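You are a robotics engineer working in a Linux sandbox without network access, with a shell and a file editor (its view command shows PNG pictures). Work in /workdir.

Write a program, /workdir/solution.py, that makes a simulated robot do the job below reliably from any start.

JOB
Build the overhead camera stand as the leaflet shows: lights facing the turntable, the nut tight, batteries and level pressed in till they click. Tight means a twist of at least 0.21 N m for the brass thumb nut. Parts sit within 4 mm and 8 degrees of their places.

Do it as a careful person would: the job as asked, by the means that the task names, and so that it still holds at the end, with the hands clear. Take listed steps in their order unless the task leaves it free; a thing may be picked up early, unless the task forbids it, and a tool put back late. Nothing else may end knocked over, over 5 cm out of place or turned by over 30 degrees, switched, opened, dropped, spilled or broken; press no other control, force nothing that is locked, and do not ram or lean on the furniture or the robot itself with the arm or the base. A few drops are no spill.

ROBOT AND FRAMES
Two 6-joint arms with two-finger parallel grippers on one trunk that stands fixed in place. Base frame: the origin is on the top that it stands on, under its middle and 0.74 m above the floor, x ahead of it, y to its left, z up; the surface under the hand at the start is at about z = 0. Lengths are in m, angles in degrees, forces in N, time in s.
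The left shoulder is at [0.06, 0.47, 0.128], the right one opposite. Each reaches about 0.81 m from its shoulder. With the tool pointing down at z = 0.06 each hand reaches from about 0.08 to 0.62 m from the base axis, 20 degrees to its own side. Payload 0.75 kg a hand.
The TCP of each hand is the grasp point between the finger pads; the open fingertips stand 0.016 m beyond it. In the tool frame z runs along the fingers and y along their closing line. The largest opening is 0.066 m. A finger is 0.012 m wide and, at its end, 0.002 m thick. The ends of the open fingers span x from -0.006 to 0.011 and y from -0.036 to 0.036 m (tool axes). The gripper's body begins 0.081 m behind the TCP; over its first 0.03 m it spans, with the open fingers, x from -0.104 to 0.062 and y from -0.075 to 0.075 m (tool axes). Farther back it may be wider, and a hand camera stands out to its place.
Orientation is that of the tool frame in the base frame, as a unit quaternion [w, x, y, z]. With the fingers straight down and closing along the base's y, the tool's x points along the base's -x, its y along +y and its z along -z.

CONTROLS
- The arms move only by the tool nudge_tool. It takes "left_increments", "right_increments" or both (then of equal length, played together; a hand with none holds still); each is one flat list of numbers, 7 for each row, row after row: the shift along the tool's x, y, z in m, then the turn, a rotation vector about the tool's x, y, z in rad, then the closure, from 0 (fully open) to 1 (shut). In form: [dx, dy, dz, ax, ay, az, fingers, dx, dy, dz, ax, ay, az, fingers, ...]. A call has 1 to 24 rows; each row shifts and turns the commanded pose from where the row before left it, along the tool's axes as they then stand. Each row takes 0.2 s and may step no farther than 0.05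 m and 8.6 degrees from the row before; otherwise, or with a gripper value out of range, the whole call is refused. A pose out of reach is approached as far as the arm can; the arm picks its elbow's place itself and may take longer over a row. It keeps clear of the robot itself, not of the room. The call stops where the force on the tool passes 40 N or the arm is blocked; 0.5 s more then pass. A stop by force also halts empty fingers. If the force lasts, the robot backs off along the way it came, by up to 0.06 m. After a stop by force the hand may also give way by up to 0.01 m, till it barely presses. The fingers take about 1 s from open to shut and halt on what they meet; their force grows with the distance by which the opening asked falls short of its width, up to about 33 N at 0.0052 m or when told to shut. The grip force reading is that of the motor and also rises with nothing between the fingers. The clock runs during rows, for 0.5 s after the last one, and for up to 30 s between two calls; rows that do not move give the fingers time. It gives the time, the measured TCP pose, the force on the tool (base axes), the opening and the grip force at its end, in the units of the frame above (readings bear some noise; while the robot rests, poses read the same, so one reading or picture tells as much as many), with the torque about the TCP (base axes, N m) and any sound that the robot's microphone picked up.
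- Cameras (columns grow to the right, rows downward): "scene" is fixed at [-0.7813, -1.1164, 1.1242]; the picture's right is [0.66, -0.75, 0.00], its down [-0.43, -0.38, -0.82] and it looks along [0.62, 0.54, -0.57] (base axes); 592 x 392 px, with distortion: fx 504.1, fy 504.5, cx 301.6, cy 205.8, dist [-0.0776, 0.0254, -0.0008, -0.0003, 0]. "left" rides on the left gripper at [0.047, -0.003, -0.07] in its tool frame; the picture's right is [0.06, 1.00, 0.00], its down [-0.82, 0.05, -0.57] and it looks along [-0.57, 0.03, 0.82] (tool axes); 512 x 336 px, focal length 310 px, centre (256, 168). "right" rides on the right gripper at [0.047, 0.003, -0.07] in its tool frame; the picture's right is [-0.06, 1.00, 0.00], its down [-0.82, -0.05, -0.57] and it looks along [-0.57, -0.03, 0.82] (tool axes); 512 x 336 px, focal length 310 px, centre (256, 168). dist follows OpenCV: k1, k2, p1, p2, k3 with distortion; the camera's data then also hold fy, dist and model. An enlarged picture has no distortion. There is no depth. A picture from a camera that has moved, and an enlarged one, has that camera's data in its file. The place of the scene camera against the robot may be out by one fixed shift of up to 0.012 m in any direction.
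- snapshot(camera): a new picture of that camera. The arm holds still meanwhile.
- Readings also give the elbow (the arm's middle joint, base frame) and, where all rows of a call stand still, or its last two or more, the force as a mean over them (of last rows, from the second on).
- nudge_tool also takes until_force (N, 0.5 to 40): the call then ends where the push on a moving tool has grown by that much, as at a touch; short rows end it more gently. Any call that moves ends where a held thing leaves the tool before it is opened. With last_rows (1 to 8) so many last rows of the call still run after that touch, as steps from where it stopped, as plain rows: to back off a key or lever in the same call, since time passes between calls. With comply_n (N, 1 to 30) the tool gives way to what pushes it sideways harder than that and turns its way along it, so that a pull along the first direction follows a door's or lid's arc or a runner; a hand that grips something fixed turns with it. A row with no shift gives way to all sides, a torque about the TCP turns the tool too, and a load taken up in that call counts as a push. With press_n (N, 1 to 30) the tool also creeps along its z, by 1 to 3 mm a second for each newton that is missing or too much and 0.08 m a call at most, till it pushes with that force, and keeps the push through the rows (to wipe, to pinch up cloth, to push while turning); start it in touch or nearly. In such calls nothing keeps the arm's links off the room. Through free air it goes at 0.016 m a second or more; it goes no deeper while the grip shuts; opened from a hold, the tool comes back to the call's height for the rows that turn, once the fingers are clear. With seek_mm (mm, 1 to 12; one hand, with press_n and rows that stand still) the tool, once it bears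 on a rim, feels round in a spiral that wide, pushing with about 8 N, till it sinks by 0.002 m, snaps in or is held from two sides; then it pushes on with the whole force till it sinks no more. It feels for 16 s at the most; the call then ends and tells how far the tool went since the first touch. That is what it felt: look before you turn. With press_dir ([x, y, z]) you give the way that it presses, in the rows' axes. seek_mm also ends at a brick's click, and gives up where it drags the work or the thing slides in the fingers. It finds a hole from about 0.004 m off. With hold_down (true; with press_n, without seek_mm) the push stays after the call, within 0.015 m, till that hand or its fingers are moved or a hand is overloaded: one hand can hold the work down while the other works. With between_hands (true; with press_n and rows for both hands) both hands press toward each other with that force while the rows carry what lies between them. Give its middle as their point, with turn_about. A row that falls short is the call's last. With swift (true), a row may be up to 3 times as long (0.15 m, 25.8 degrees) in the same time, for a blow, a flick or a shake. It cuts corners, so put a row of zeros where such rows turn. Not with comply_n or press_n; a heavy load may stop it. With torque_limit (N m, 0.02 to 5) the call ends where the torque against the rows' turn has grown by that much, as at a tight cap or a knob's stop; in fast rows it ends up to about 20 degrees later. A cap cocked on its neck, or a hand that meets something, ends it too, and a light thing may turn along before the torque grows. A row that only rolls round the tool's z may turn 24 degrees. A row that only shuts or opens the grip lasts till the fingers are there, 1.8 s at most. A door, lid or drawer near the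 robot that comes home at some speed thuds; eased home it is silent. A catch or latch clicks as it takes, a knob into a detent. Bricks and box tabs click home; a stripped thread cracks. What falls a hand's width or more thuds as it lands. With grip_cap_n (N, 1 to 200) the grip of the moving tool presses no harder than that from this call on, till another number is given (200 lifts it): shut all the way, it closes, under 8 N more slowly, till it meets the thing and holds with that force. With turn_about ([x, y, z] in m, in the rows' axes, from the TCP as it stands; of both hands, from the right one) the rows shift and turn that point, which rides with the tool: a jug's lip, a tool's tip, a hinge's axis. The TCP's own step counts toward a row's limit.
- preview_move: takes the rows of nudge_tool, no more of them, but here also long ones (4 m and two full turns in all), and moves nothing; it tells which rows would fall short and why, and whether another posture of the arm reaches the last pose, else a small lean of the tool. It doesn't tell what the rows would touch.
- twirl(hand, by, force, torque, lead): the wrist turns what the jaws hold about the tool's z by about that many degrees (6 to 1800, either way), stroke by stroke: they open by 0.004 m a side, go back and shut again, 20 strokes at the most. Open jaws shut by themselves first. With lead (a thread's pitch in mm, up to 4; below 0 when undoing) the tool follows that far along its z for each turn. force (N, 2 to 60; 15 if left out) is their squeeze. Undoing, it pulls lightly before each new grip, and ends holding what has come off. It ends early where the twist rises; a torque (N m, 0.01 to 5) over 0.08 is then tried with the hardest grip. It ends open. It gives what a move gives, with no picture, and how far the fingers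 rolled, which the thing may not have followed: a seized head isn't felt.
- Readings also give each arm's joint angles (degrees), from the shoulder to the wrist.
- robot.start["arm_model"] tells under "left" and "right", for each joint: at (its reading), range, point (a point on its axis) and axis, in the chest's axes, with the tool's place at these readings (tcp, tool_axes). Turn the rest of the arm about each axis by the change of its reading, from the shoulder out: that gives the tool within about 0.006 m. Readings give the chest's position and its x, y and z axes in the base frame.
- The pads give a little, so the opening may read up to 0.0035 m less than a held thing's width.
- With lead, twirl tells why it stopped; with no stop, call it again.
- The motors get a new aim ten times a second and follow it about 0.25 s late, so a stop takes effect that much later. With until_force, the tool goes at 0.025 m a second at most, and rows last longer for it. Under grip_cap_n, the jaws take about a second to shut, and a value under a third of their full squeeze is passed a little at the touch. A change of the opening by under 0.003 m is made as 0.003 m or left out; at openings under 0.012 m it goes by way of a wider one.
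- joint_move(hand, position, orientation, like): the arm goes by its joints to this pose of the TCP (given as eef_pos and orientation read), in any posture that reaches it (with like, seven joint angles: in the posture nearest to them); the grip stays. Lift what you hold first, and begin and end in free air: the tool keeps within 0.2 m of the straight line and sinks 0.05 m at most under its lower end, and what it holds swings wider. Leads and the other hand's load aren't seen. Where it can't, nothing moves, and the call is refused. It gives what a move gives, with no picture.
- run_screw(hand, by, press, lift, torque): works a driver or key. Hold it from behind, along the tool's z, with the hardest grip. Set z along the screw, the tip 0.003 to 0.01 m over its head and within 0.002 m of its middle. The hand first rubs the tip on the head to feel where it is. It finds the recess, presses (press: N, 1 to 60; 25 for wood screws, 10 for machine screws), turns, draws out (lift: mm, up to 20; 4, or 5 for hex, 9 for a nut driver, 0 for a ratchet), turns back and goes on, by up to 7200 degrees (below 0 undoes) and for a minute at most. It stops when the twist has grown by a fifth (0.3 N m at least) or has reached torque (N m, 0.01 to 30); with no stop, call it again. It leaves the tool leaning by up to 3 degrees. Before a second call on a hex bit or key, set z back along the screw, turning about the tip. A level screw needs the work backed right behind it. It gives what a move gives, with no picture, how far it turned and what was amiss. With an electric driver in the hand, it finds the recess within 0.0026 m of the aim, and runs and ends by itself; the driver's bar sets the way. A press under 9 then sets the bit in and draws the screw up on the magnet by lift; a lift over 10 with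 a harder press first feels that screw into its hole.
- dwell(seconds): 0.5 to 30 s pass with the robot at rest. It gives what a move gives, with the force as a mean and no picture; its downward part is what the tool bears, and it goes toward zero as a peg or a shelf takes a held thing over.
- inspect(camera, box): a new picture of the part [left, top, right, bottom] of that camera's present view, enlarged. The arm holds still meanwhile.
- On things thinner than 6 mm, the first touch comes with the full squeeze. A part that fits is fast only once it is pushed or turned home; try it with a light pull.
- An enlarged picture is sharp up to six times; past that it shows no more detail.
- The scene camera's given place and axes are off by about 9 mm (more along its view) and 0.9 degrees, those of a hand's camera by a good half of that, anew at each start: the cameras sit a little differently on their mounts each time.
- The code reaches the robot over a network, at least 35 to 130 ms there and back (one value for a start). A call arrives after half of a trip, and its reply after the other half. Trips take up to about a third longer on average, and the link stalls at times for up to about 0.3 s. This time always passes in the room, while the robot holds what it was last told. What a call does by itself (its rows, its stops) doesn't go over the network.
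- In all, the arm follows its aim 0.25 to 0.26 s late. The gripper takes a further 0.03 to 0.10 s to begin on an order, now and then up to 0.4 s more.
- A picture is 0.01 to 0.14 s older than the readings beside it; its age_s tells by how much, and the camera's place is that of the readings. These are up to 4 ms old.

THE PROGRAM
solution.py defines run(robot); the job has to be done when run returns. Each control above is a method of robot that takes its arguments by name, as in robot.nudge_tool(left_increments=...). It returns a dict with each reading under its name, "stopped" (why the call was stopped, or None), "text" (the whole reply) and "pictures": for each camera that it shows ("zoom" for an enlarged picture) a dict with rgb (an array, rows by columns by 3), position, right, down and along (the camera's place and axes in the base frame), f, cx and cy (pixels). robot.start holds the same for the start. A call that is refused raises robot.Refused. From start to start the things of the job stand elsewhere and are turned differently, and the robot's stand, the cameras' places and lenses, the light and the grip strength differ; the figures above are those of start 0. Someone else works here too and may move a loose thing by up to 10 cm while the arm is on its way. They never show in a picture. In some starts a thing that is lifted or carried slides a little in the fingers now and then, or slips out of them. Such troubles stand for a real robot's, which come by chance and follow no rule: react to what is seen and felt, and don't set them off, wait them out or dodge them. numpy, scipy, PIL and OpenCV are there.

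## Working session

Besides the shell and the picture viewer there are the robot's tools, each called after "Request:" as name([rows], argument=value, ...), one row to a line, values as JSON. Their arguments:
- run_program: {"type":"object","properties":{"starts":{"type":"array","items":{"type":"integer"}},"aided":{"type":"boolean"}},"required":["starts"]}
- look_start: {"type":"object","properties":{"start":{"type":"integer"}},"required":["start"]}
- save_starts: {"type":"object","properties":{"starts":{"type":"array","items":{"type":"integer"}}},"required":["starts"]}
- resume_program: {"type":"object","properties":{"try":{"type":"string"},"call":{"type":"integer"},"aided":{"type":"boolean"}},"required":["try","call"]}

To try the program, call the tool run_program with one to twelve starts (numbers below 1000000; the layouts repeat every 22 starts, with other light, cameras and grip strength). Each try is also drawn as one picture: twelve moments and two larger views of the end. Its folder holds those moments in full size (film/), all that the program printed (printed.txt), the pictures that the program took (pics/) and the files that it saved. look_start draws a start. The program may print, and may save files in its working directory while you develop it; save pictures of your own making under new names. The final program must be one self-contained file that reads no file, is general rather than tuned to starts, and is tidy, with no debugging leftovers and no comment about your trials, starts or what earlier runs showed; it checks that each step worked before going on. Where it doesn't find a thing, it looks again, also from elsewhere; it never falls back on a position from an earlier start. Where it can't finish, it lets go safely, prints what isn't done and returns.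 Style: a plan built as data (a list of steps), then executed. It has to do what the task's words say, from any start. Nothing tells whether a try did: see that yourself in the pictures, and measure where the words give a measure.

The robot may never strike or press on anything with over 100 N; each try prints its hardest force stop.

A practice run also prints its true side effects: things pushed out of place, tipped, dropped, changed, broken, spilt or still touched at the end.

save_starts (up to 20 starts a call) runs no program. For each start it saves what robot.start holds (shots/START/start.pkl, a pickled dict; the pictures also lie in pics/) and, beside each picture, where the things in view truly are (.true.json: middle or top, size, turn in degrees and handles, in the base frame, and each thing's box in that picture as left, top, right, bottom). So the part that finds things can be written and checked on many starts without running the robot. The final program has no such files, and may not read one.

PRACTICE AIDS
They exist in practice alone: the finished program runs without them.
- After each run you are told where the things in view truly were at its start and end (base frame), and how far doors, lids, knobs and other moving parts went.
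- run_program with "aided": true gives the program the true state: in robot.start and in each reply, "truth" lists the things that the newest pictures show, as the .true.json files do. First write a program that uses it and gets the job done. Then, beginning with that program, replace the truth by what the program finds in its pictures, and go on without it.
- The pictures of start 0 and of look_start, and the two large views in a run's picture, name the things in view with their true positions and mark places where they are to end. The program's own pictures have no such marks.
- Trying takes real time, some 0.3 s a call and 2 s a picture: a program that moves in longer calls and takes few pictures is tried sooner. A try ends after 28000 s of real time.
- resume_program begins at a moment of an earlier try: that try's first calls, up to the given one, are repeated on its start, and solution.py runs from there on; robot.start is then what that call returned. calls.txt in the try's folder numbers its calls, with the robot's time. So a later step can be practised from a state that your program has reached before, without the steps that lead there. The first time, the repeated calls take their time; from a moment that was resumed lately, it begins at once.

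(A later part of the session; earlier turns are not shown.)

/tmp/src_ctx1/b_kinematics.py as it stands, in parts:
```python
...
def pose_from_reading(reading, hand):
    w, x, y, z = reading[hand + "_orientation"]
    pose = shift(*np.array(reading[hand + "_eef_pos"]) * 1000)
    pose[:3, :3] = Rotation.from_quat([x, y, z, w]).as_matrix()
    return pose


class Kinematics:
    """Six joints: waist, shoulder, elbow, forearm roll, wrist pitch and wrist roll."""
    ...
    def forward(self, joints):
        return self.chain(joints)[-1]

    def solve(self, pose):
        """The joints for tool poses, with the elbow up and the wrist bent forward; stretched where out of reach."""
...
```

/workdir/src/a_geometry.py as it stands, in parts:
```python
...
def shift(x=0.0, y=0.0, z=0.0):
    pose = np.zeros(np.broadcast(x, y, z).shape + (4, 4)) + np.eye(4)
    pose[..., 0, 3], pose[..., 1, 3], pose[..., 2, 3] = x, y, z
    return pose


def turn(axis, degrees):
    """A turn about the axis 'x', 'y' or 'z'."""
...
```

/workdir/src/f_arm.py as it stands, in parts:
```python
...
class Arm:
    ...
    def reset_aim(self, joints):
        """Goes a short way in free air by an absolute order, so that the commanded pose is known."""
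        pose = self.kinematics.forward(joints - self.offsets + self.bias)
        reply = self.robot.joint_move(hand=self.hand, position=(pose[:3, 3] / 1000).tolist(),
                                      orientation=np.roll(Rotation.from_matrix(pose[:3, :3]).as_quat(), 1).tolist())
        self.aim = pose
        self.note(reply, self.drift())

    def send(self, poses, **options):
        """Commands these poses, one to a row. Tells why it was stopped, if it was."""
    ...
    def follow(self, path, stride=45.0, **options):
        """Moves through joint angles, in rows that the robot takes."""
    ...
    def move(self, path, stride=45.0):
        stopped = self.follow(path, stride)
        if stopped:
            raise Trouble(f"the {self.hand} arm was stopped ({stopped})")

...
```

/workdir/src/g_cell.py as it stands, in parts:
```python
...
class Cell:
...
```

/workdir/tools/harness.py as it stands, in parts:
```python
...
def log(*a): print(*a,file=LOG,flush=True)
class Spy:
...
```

View /workdir/runs/009_start11/film.png

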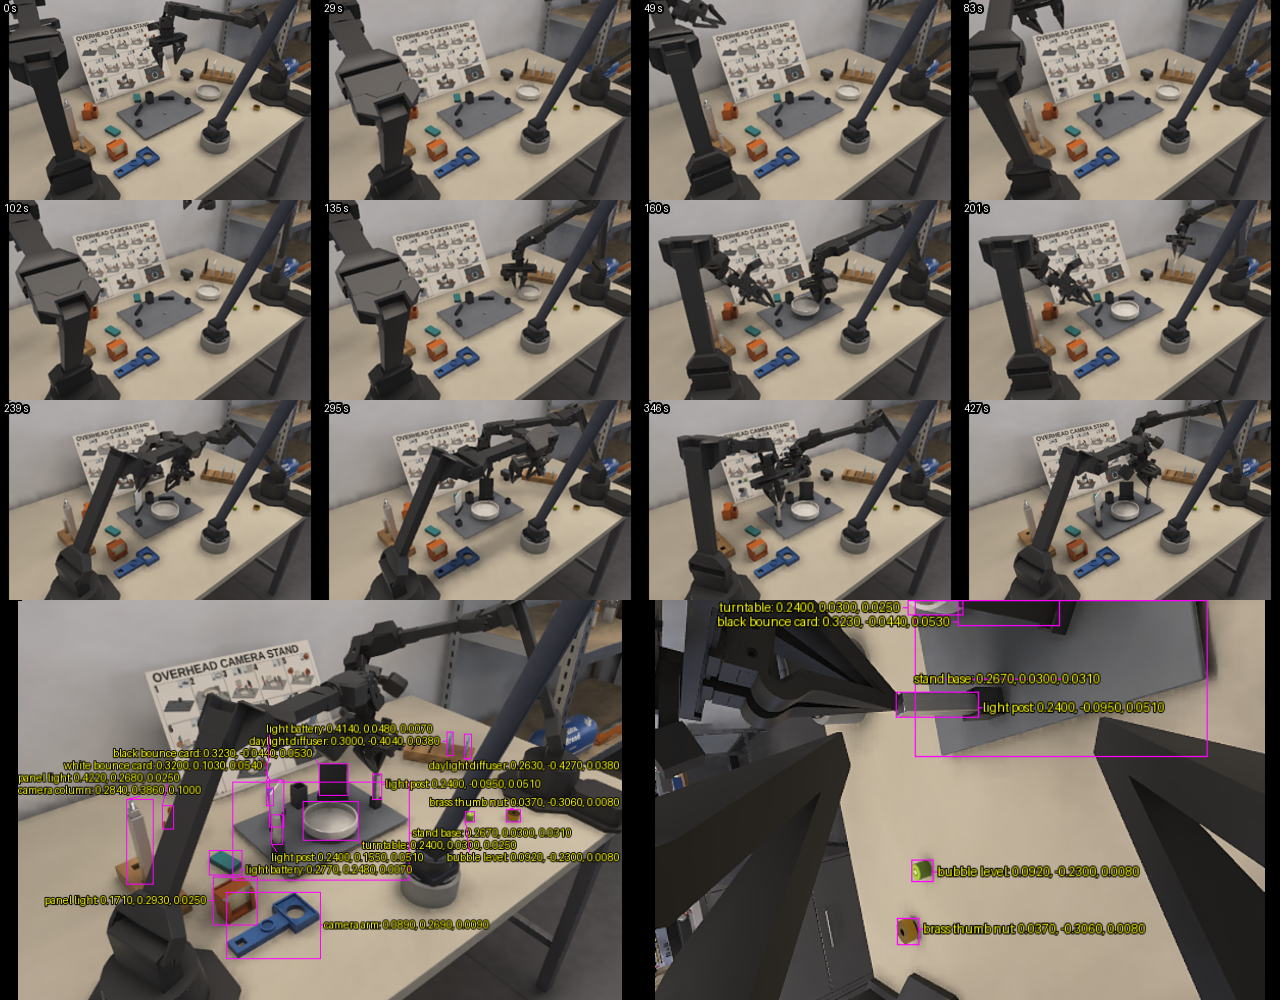

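```bash
cd /workdir; export OMP_NUM_THREADS=1; grep -E "^(target|up|v1|v2|v4|v5) " runs/008_start0/log.txt | head -32 | cut -c1-170; python3 - <<'E'
import sys; sys.path.insert(0,'/workdir/tools')
from core import *
d=pickle.load(open('runs/007_start11/shots.pkl','rb')); K={h:Kinematics(d['start'],h) for h in('left','right')}
from collections import Counter
print(Counter(c['tag'] for c in d['calls']))
C=[c for c in d['calls'] if c['tag'].startswith('ramp')]
q0=K[C[0]['hand']].solve(C[0]['cmd']) if C else None
for c in C[:45]:
    h=c['hand']; print(c['reading']['t'],K[h].solve(c['cmd'])-q0,K[h].solve(pose_from_reading(c['reading'],h))-q0)
E
head -5 runs/009_start11/calls.txt | cut -c1-300
```

```text
target [42.51 -6.5  95.14 -0.   91.36 12.51] 34.63681985556795
up [ 0.    0.14 -3.02 -0.    2.88  0.  ]
v1 0 bias [0. 0. 0. 0. 0. 0.] err [ 1.01  0.9  -0.13 -1.15  0.24  0.86] tip [-0.16  1.13 -4.39]
v1 1 bias [-1.01 -0.9   0.13  1.15 -0.24 -0.86] err [ 0.05  0.03 -0.22 -0.1   0.25  0.03] tip [ 0.02 -0.18  1.  ]
v1 2 bias [-1.04 -0.92  0.26  1.21 -0.39 -0.88] err [-0.35  0.04 -0.14  0.36  0.04 -0.14] tip [ 0.66 -0.09  0.5 ]
v1 3 bias [-0.83 -0.94  0.34  0.99 -0.41 -0.79] err [ 0.2   0.15 -0.16 -0.26  0.02  0.29] tip [0.52 0.57 0.  ]
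v1 4 bias [-0.95 -1.03  0.44  1.15 -0.43 -0.96] err [ 0.19  0.13 -0.11 -0.05  0.13  0.28] tip [-0.56  0.7  -0.2 ]
v1 down6 from rest [-0.31 -0.22  0.2   0.2  -0.09 -0.21] tip [ 0.06 -1.15 -5.8 ]
v1 down6 redo [-0.16 -0.17  0.11  0.05 -0.09 -0.18] tip [ 0.26 -0.7  -5.6 ]
v2 0 bias [0. 0. 0. 0. 0. 0.] err [ 0.81  1.   -0.2  -1.04  0.41  0.52] tip [ 0.09  0.39 -4.58]
v2 1 bias [-0.81 -1.    0.2   1.04 -0.41 -0.52] err [ 0.07 -0.19 -0.06 -0.16 -0.05  0.41] tip [ 0.33 -0.04  1.4 ]
v2 2 bias [-0.85 -0.88  0.23  1.14 -0.38 -0.77] err [-0.1  -0.02 -0.02 -0.   -0.22  0.1 ] tip [1.13 0.22 0.2 ]
v2 3 bias [-0.79 -0.87  0.24  1.14 -0.25 -0.83] err [-0.1  -0.17  0.26  0.05 -0.25 -0.11] tip [ 0.06 -0.4  -0.4 ]
v2 4 bias [-0.73 -0.77  0.09  1.11 -0.1  -0.76] err [ 0.07  0.42 -0.47  0.06  0.41 -0.08] tip [0.09 0.96 0.1 ]
v2 down6 from rest [-0.03 -0.23  0.33  0.15 -0.3  -0.19] tip [-0.56  0.08 -6.4 ]
v2 down6 redo [ 0.01  0.07 -0.19 -0.   -0.14  0.22] tip [ 1.03  1.02 -5.4 ]
v4 0 bias [0. 0. 0. 0. 0. 0.] err [ 0.7   1.12 -0.32 -1.    0.25  0.66] tip [ 1.34  0.99 -4.69]
v4 1 bias [-0.7  -1.12  0.32  1.   -0.25 -0.66] err [ 0.07 -0.17  0.11 -0.21 -0.09  0.05] tip [ 0.08 -0.54  0.4 ]
v4 2 bias [-0.74 -1.02  0.25  1.12 -0.2  -0.69] err [ 0.04  0.03 -0.02 -0.05  0.14  0.02] tip [-0.36 -0.3  -0.1 ]
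v4 3 bias [-0.77 -1.04  0.26  1.15 -0.28 -0.71] err [-0.08  0.1  -0.2   0.05  0.21  0.01] tip [ 0.22 -0.12  0.5 ]
v4 4 bias [-0.72 -1.1   0.38  1.12 -0.4  -0.71] err [ 0.05 -0.06  0.08  0.   -0.02 -0.08] tip [-0.4  0.  -0.1]
v4 down6 from rest [-0.14  0.02 -0.2   0.05  0.02 -0.15] tip [ 0.96  0.1  -5.1 ]
v4 down6 redo [-0.06 -0.23  0.21 -0.06 -0.34  0.03] tip [ 0.61 -0.26 -5.8 ]
v5 0 bias [0. 0. 0. 0. 0. 0.] err [ 0.52  1.3  -0.75 -1.05  0.65  0.59] tip [ 2.38  0.29 -3.48]
v5 1 bias [-0.52 -1.3   0.75  1.05 -0.65 -0.59] err [ 0.23 -0.1   0.07 -0.15 -0.02  0.32] tip [-0.7   0.24  0.2 ]
v5 2 bias [-0.66 -1.24  0.7   1.14 -0.64 -0.78] err [ 0.24 -0.2   0.35 -0.16 -0.46  0.21] tip [-0.27  0.66 -0.7 ]
v5 3 bias [-0.8  -1.12  0.49  1.23 -0.37 -0.91] err [ 0.09  0.06 -0.03  0.05  0.07  0.08] tip [-0.58  0.48 -0.2 ]
v5 4 bias [-0.86 -1.16  0.51  1.2  -0.41 -0.95] err [-0.2  -0.12  0.05  0.2  -0.04 -0.21] tip [ 0.06 -0.35  0.4 ]
v5 down6 from rest [-0.27 -0.25  0.14  0.3  -0.3  -0.29] tip [ 0.47  0.05 -5.3 ]
v5 down6 redo [ 0.07 -0.11  0.27 -0.15 -0.21 -0.06] tip [-0.1  -0.46 -6.8 ]
target [ 54.71  11.38  74.61   6.82  69.93 -16.27] 25.304282808818122
up [ 0.    0.31 -3.31 -0.12  2.98  0.37]
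Counter({'ramp': 82, '': 68})
98.1 [0. 0. 0. 0. 0. 0.] [-0.1   0.98 -0.69  0.18  0.42 -0.38]
99.0 [ 0.1  0.1 -0.1 -0.1  0.1  0.1] [-0.1   0.97 -0.71  0.18  0.44 -0.38]
99.8 [ 0.2  0.2 -0.2 -0.2  0.2  0.2] [-0.08  0.92 -0.64  0.02  0.39 -0.19]
100.7 [ 0.3  0.3 -0.3 -0.3  0.3  0.3] [ 0.03  0.87 -0.58 -0.14  0.35 -0.05]
101.6 [ 0.4  0.4 -0.4 -0.4  0.4  0.4] [ 0.04  0.86 -0.57 -0.14  0.34 -0.2 ]
102.6 [ 0.5  0.5 -0.5 -0.5  0.5  0.5] [ 0.21  0.82 -0.44 -0.37  0.95  0.09]
103.5 [ 0.6  0.6 -0.6 -0.6  0.6  0.6] [ 0.2   0.77 -0.61 -0.33  1.01  0.13]
104.4 [ 0.7  0.7 -0.7 -0.7  0.7  0.7] [ 0.34  0.85 -0.75 -0.68  1.16  0.24]
105.2 [ 0.8  0.8 -0.8 -0.8  0.8  0.8] [ 0.51  0.86 -0.85 -0.65  1.09  0.32]
106.1 [ 0.9  0.9 -0.9 -0.9  0.9  0.9] [ 0.52  0.89 -0.94 -0.65  1.15  0.33]
106.9 [ 1.  1. -1. -1.  1.  1.] [ 0.76  0.83 -0.89 -0.9   1.2   0.68]
107.8 [ 0.9  0.9 -0.9 -0.9  0.9  0.9] [ 0.81  0.86 -1.09 -0.96  1.28  0.64]
108.6 [ 0.8  0.8 -0.8 -0.8  0.8  0.8] [ 0.81  0.86 -1.11 -0.96  1.3   0.64]
109.5 [ 0.7  0.7 -0.7 -0.7  0.7  0.7] [ 0.79  0.91 -1.17 -0.86  1.25  0.71]
110.3 [ 0.6  0.6 -0.6 -0.6  0.6  0.6] [ 0.79  0.89 -1.14 -0.86  1.24  0.71]
111.2 [ 0.5  0.5 -0.5 -0.5  0.5  0.5] [ 0.78  0.82 -0.54 -0.9   0.45  0.61]
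112.0 [ 0.4  0.4 -0.4 -0.4  0.4  0.4] [ 0.78  0.82 -0.54 -0.9   0.45  0.61]
112.9 [ 0.3  0.3 -0.3 -0.3  0.3  0.3] [ 0.68  0.84 -0.45 -0.32  0.37  0.45]
113.7 [ 0.2  0.2 -0.2 -0.2  0.2  0.2] [ 0.54  0.84 -0.43 -0.33  0.36  0.32]
114.6 [ 0.1  0.1 -0.1 -0.1  0.1  0.1] [ 0.53  0.85 -0.46 -0.33  0.38  0.31]
115.4 [ 0.  0.  0. -0.  0.  0.] [ 0.4   0.81 -0.47 -0.33  0.42  0.18]
116.3 [-0.1 -0.1  0.1  0.1 -0.1 -0.1] [ 0.17  0.7  -0.35  0.12  0.26  0.31]
117.1 [-0.2 -0.2  0.2  0.2 -0.2 -0.2] [ 0.16  0.68 -0.34  0.12  0.27  0.31]
118.0 [-0.3 -0.3  0.3  0.3 -0.3 -0.3] [ 0.16  0.66 -0.33  0.12  0.27  0.3 ]
118.8 [-0.4 -0.4  0.4  0.4 -0.4 -0.4] [ 0.07  0.32  0.12  0.22 -0.32  0.14]
119.7 [-0.5 -0.5  0.5  0.5 -0.5 -0.5] [-0.06  0.29  0.19  0.22 -0.35  0.02]
120.5 [-0.6 -0.6  0.6  0.6 -0.6 -0.6] [-0.47  0.28  0.18  0.73 -0.37 -0.4 ]
121.4 [-0.7 -0.7  0.7  0.7 -0.7 -0.7] [-0.55  0.22  0.15  0.73 -0.29 -0.48]
122.2 [-0.8 -0.8  0.8  0.8 -0.8 -0.8] [-0.58  0.19  0.18  0.73 -0.29 -0.5 ]
123.1 [-0.9 -0.9  0.9  0.9 -0.9 -0.9] [-0.68  0.22  0.16  0.73 -0.29 -0.61]
123.9 [-1. -1.  1.  1. -1. -1.] [-0.73 -0.22  0.71  0.68 -0.91 -0.81]
124.8 [-0.9 -0.9  0.9  0.9 -0.9 -0.9] [-0.72 -0.28  0.81  0.62 -1.04 -0.79]
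125.6 [-0.8 -0.8  0.8  0.8 -0.8 -0.8] [-0.74 -0.26  0.75  0.68 -0.91 -0.82]
126.5 [-0.7 -0.7  0.7  0.7 -0.7 -0.7] [-0.74 -0.27  0.74  0.68 -0.9  -0.82]
127.3 [-0.6 -0.6  0.6  0.6 -0.6 -0.6] [-0.73 -0.31  0.79  0.77 -0.55 -0.67]
128.2 [-0.5 -0.5  0.5  0.5 -0.5 -0.5] [-0.76 -0.29  0.74  0.51 -0.49 -0.82]
129.0 [-0.4 -0.4  0.4  0.4 -0.4 -0.4] [-0.76 -0.27  0.69  0.51 -0.47 -0.82]
129.9 [-0.3 -0.3  0.3  0.3 -0.3 -0.3] [-0.76 -0.31  0.71  0.55 -0.61 -0.82]
130.9 [-0.2 -0.2  0.2  0.2 -0.2 -0.2] [-0.58 -0.4   0.79  0.26 -0.41 -0.61]
131.8 [-0.1 -0.1  0.1  0.1 -0.1 -0.1] [-0.57 -0.39  0.75  0.26 -0.39 -0.6 ]
132.6 [0. 0. 0. 0. 0. 0.] [-0.32 -0.29  0.29  0.06  0.1  -0.33]
220.1 [ -3.81 -10.33  15.32   0.    -5.    -3.81] [-3.53 -9.36 15.41 -0.9  -5.03 -4.02]
220.9 [ -3.71 -10.23  15.22  -0.1   -4.9   -3.71] [-3.56 -9.47 15.46 -0.84 -4.88 -3.9 ]
221.7 [ -3.61 -10.13  15.12  -0.2   -4.8   -3.61] [-3.56 -9.49 15.47 -0.84 -4.87 -3.91]
222.5 [ -3.51 -10.03  15.02  -0.3   -4.7   -3.51] [-3.56 -9.49 15.47 -0.84 -4.87 -3.91]
1 1.1 s nudge_tool
2 2.7 s joint_move
3 3.9 s nudge_tool
4 6.3 s joint_move
5 11.1 s nudge_tool
```

```bash
cd /workdir; cat > solution.py <<'E'
import sys; sys.path.insert(0,'/workdir/tools')
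from harness import *
def run(robot):
    spy=Spy(robot); cell=Cell(spy); arm=cell.arms[1]; R=[]
    arm.follow([arm.kinematics.solve(shift(z=80)@arm.aim)]); arm.reset_aim(PARKED)
    T=shift(330,-80,230)@turn('z',40)@DOWN@turn('y',-15); q=arm.kinematics.solve(T); arm.move([q+[0,-3,0,0,0,0]]); arm.reset_aim(q)
    def go(tag,path):
        arm.send(arm.kinematics.forward(np.array(path))); r=spy.last
        R.append((tag,np.array(path)-q,arm.motors-q,r['t'],r['right_wrist_force'],r['right_torque'],r['right_joint angles']))
    log(q)
    for j in range(5):
        e=np.eye(6)[j]
        for v in np.r_[np.arange(0,1.25,.1),np.arange(1.1,-1.25,-.1),np.arange(-1.1,.05,.1)]: go(f'ramp{j}',[q+v*e])
    rng=np.random.default_rng(0); b=np.array([-1,-1,-1,-1,1,1.])
    for name,prof in dict(a=[1,1,0],b=[1,1,.5,0],c=[1,1,.5,.2,.05,0],d=[1,1,.8,.6,.4,.2,0],e=[2.5,2.5,1.5,.5,0],f=[.5,.5,0]).items():
        for i in range(10):
            o=rng.uniform(-.3,.3,6); go('prof'+name,[q+o+1.5*b*f for f in prof])
        for i in range(3): go('rest'+name,[q+o]*4)
    pickle.dump((q,R),open('ident.pkl','wb'))
E
```

```text
(no output)
```

Request:
run_program(starts=[11,4])

```text
start 11: the program crashed; ended at 286 s after 302 calls; force stops 0; side effects: none; picture: runs/010_start11/film.png
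truly, at the start (base frame, m): stand base middle [0.267, 0.03, 0.031], turned -90.0 degrees; turntable middle [0.245, -0.23, 0.014], turned -97.0 degrees; camera column middle [0.291, 0.384, 0.1], turned -84.0 degrees; camera arm middle [0.089, 0.269, 0.009], turned 2.0 degrees; small camera middle [0.418, -0.253, 0.025], turned -176.0 degrees; light post middle [0.236, 0.379, 0.046], turned -84.0 degrees; panel light middle [0.171, 0.293, 0.025], turned -85.0 degrees; daylight diffuser middle [0.272, -0.424, 0.038], turned -59.0 degrees; light post middle [0.346, 0.39, 0.046], turned -84.0 degrees; panel light middle [0.422, 0.268, 0.025], turned 146.0 degrees; daylight diffuser middle [0.31, -0.402, 0.038], turned -59.0 degrees; white bounce card middle [0.348, -0.38, 0.049], turned -59.0 degrees; black bounce card middle [0.386, -0.357, 0.049], turned -59.0 degrees; brass thumb nut middle [0.037, -0.306, 0.008], turned -180.0 degrees; bubble level middle [0.092, -0.23, 0.008], turned -6.0 degrees; light battery middle [0.277, 0.248, 0.007], turned -76.0 degrees
truly, at the end (base frame, m): stand base middle [0.267, 0.03, 0.031], turned -90.0 degrees; turntable middle [0.245, -0.23, 0.014], turned -97.0 degrees; camera column middle [0.291, 0.384, 0.1], turned -84.0 degrees; camera arm middle [0.089, 0.269, 0.009], turned 2.0 degrees; small camera middle [0.418, -0.253, 0.025], turned -176.0 degrees; light post middle [0.236, 0.379, 0.046], turned -84.0 degrees; panel light middle [0.171, 0.293, 0.025], turned -85.0 degrees; daylight diffuser middle [0.272, -0.424, 0.038], turned -59.0 degrees; light post middle [0.346, 0.39, 0.046], turned -84.0 degrees; panel light middle [0.422, 0.268, 0.025], turned 146.0 degrees; daylight diffuser middle [0.31, -0.402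, 0.038], turned -59.0 degrees; white bounce card middle [0.348, -0.38, 0.049], turned -59.0 degrees; black bounce card middle [0.386, -0.357, 0.049], turned -59.0 degrees; brass thumb nut middle [0.037, -0.306, 0.008], turned -180.0 degrees; bubble level middle [0.092, -0.23, 0.008], turned -6.0 degrees; light battery middle [0.277, 0.248, 0.007], turned -76.0 degrees
Traceback (most recent call last):
  File "solution.py", line 17, in run
    o=rng.uniform(-.3,.3,6); go('prof'+name,[q+o+1.5*b*f for f in prof])
                             ~~^^^^^^^^^^^^^^^^^^^^^^^^^^^^^^^^^^^^^^^^^
  File "solution.py", line 8, in go
    arm.send(arm.kinematics.forward(np.array(path))); r=spy.last
    ~~~~~~~~^^^^^^^^^^^^^^^^^^^^^^^^^^^^^^^^^^^^^^^^
  File "/workdir/src/f_arm.py", line 64, in send
    reply = self.robot.nudge_tool(**{self.hand + "_increments": rows.ravel().tolist()}, **options)
  File "/workdir/tools/harness.py", line 13, in call
    r=f(**k); s.n+=1
Refused: row 1 steps farther than a row can; nothing moved

start 4: the program crashed; ended at 271 s after 302 calls; force stops 0; side effects: none; picture: runs/010_start4/film.png
truly, at the start (base frame, m): stand base middle [0.318, 0.18, 0.031], turned -90.0 degrees; turntable middle [0.196, -0.046, 0.014], turned -177.0 degrees; camera column middle [0.225, 0.619, 0.1], turned -91.0 degrees; camera arm middle [0.306, 0.412, 0.009], turned -99.0 degrees; small camera middle [0.477, 0.078, 0.025], turned -170.0 degrees; light post middle [0.17, 0.62, 0.046], turned -91.0 degrees; panel light middle [0.403, 0.601, 0.025], turned -22.0 degrees; daylight diffuser middle [0.265, -0.231, 0.038], turned -79.0 degrees; light post middle [0.28, 0.618, 0.046], turned -91.0 degrees; panel light middle [0.417, 0.505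, 0.025], turned 166.0 degrees; daylight diffuser middle [0.309, -0.223, 0.038], turned -79.0 degrees; white bounce card middle [0.352, -0.214, 0.049], turned -79.0 degrees; black bounce card middle [0.395, -0.206, 0.049], turned -79.0 degrees; brass thumb nut middle [0.537, -0.078, 0.008], turned -84.0 degrees; bubble level middle [0.5, -0.199, 0.008], turned -41.0 degrees; light battery middle [0.211, 0.514, 0.007], turned -177.0 degrees
truly, at the end (base frame, m): stand base middle [0.318, 0.18, 0.031], turned -90.0 degrees; turntable middle [0.196, -0.046, 0.014], turned -177.0 degrees; camera column middle [0.225, 0.619, 0.1], turned -91.0 degrees; camera arm middle [0.306, 0.412, 0.009], turned -99.0 degrees; small camera middle [0.477, 0.078, 0.025], turned -170.0 degrees; light post middle [0.17, 0.62, 0.046], turned -91.0 degrees; panel light middle [0.403, 0.601, 0.025], turned -22.0 degrees; daylight diffuser middle [0.265, -0.231, 0.038], turned -79.0 degrees; light post middle [0.28, 0.618, 0.046], turned -91.0 degrees; panel light middle [0.417, 0.505, 0.025], turned 166.0 degrees; daylight diffuser middle [0.309, -0.223, 0.038], turned -79.0 degrees; white bounce card middle [0.352, -0.214, 0.049], turned -79.0 degrees; brass thumb nut middle [0.537, -0.078, 0.008], turned -84.0 degrees; bubble level middle [0.5, -0.199, 0.008], turned -41.0 degrees; light battery middle [0.211, 0.514, 0.007], turned -177.0 degrees; light battery middle [0.056, 0.302, 0.007], turned 100.0 degrees
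Traceback (most recent call last):
  File "solution.py", line 17, in run
    o=rng.uniform(-.3,.3,6); go('prof'+name,[q+o+1.5*b*f for f in prof])
                             ~~^^^^^^^^^^^^^^^^^^^^^^^^^^^^^^^^^^^^^^^^^
  File "solution.py", line 8, in go
    arm.send(arm.kinematics.forward(np.array(path))); r=spy.last
    ~~~~~~~~^^^^^^^^^^^^^^^^^^^^^^^^^^^^^^^^^^^^^^^^
  File "/workdir/src/f_arm.py", line 64, in send
    reply = self.robot.nudge_tool(**{self.hand + "_increments": rows.ravel().tolist()}, **options)
  File "/workdir/tools/harness.py", line 13, in call
    r=f(**k); s.n+=1
Refused: row 1 steps farther than a row can; nothing moved
```

```bash
cd /workdir; ls; ls src tools; wc -l src/*.py tools/*.py
```

```text
pics
runs
shots
solution.py
src
start0
tools
src:
a_geometry.py
b_kinematics.py
c_shapes.py
d_parts.py
e_vision.py
f_arm.py
g_cell.py
h_route.py
i_calibration.py
j_skills.py
k_plan.py

tools:
__pycache__
ba.py
core.py
dev0.py
dev1.py
harness.py
montage.py
truthcell.py
   87 src/a_geometry.py
   50 src/b_kinematics.py
  256 src/c_shapes.py
  110 src/d_parts.py
  238 src/e_vision.py
  126 src/f_arm.py
  197 src/g_cell.py
  174 src/h_route.py
   73 src/i_calibration.py
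   93 src/j_skills.py
   21 src/k_plan.py
   70 tools/ba.py
   30 tools/core.py
   45 tools/dev0.py
   42 tools/dev1.py
   68 tools/harness.py
   15 tools/montage.py
   39 tools/truthcell.py
 1734 total
```

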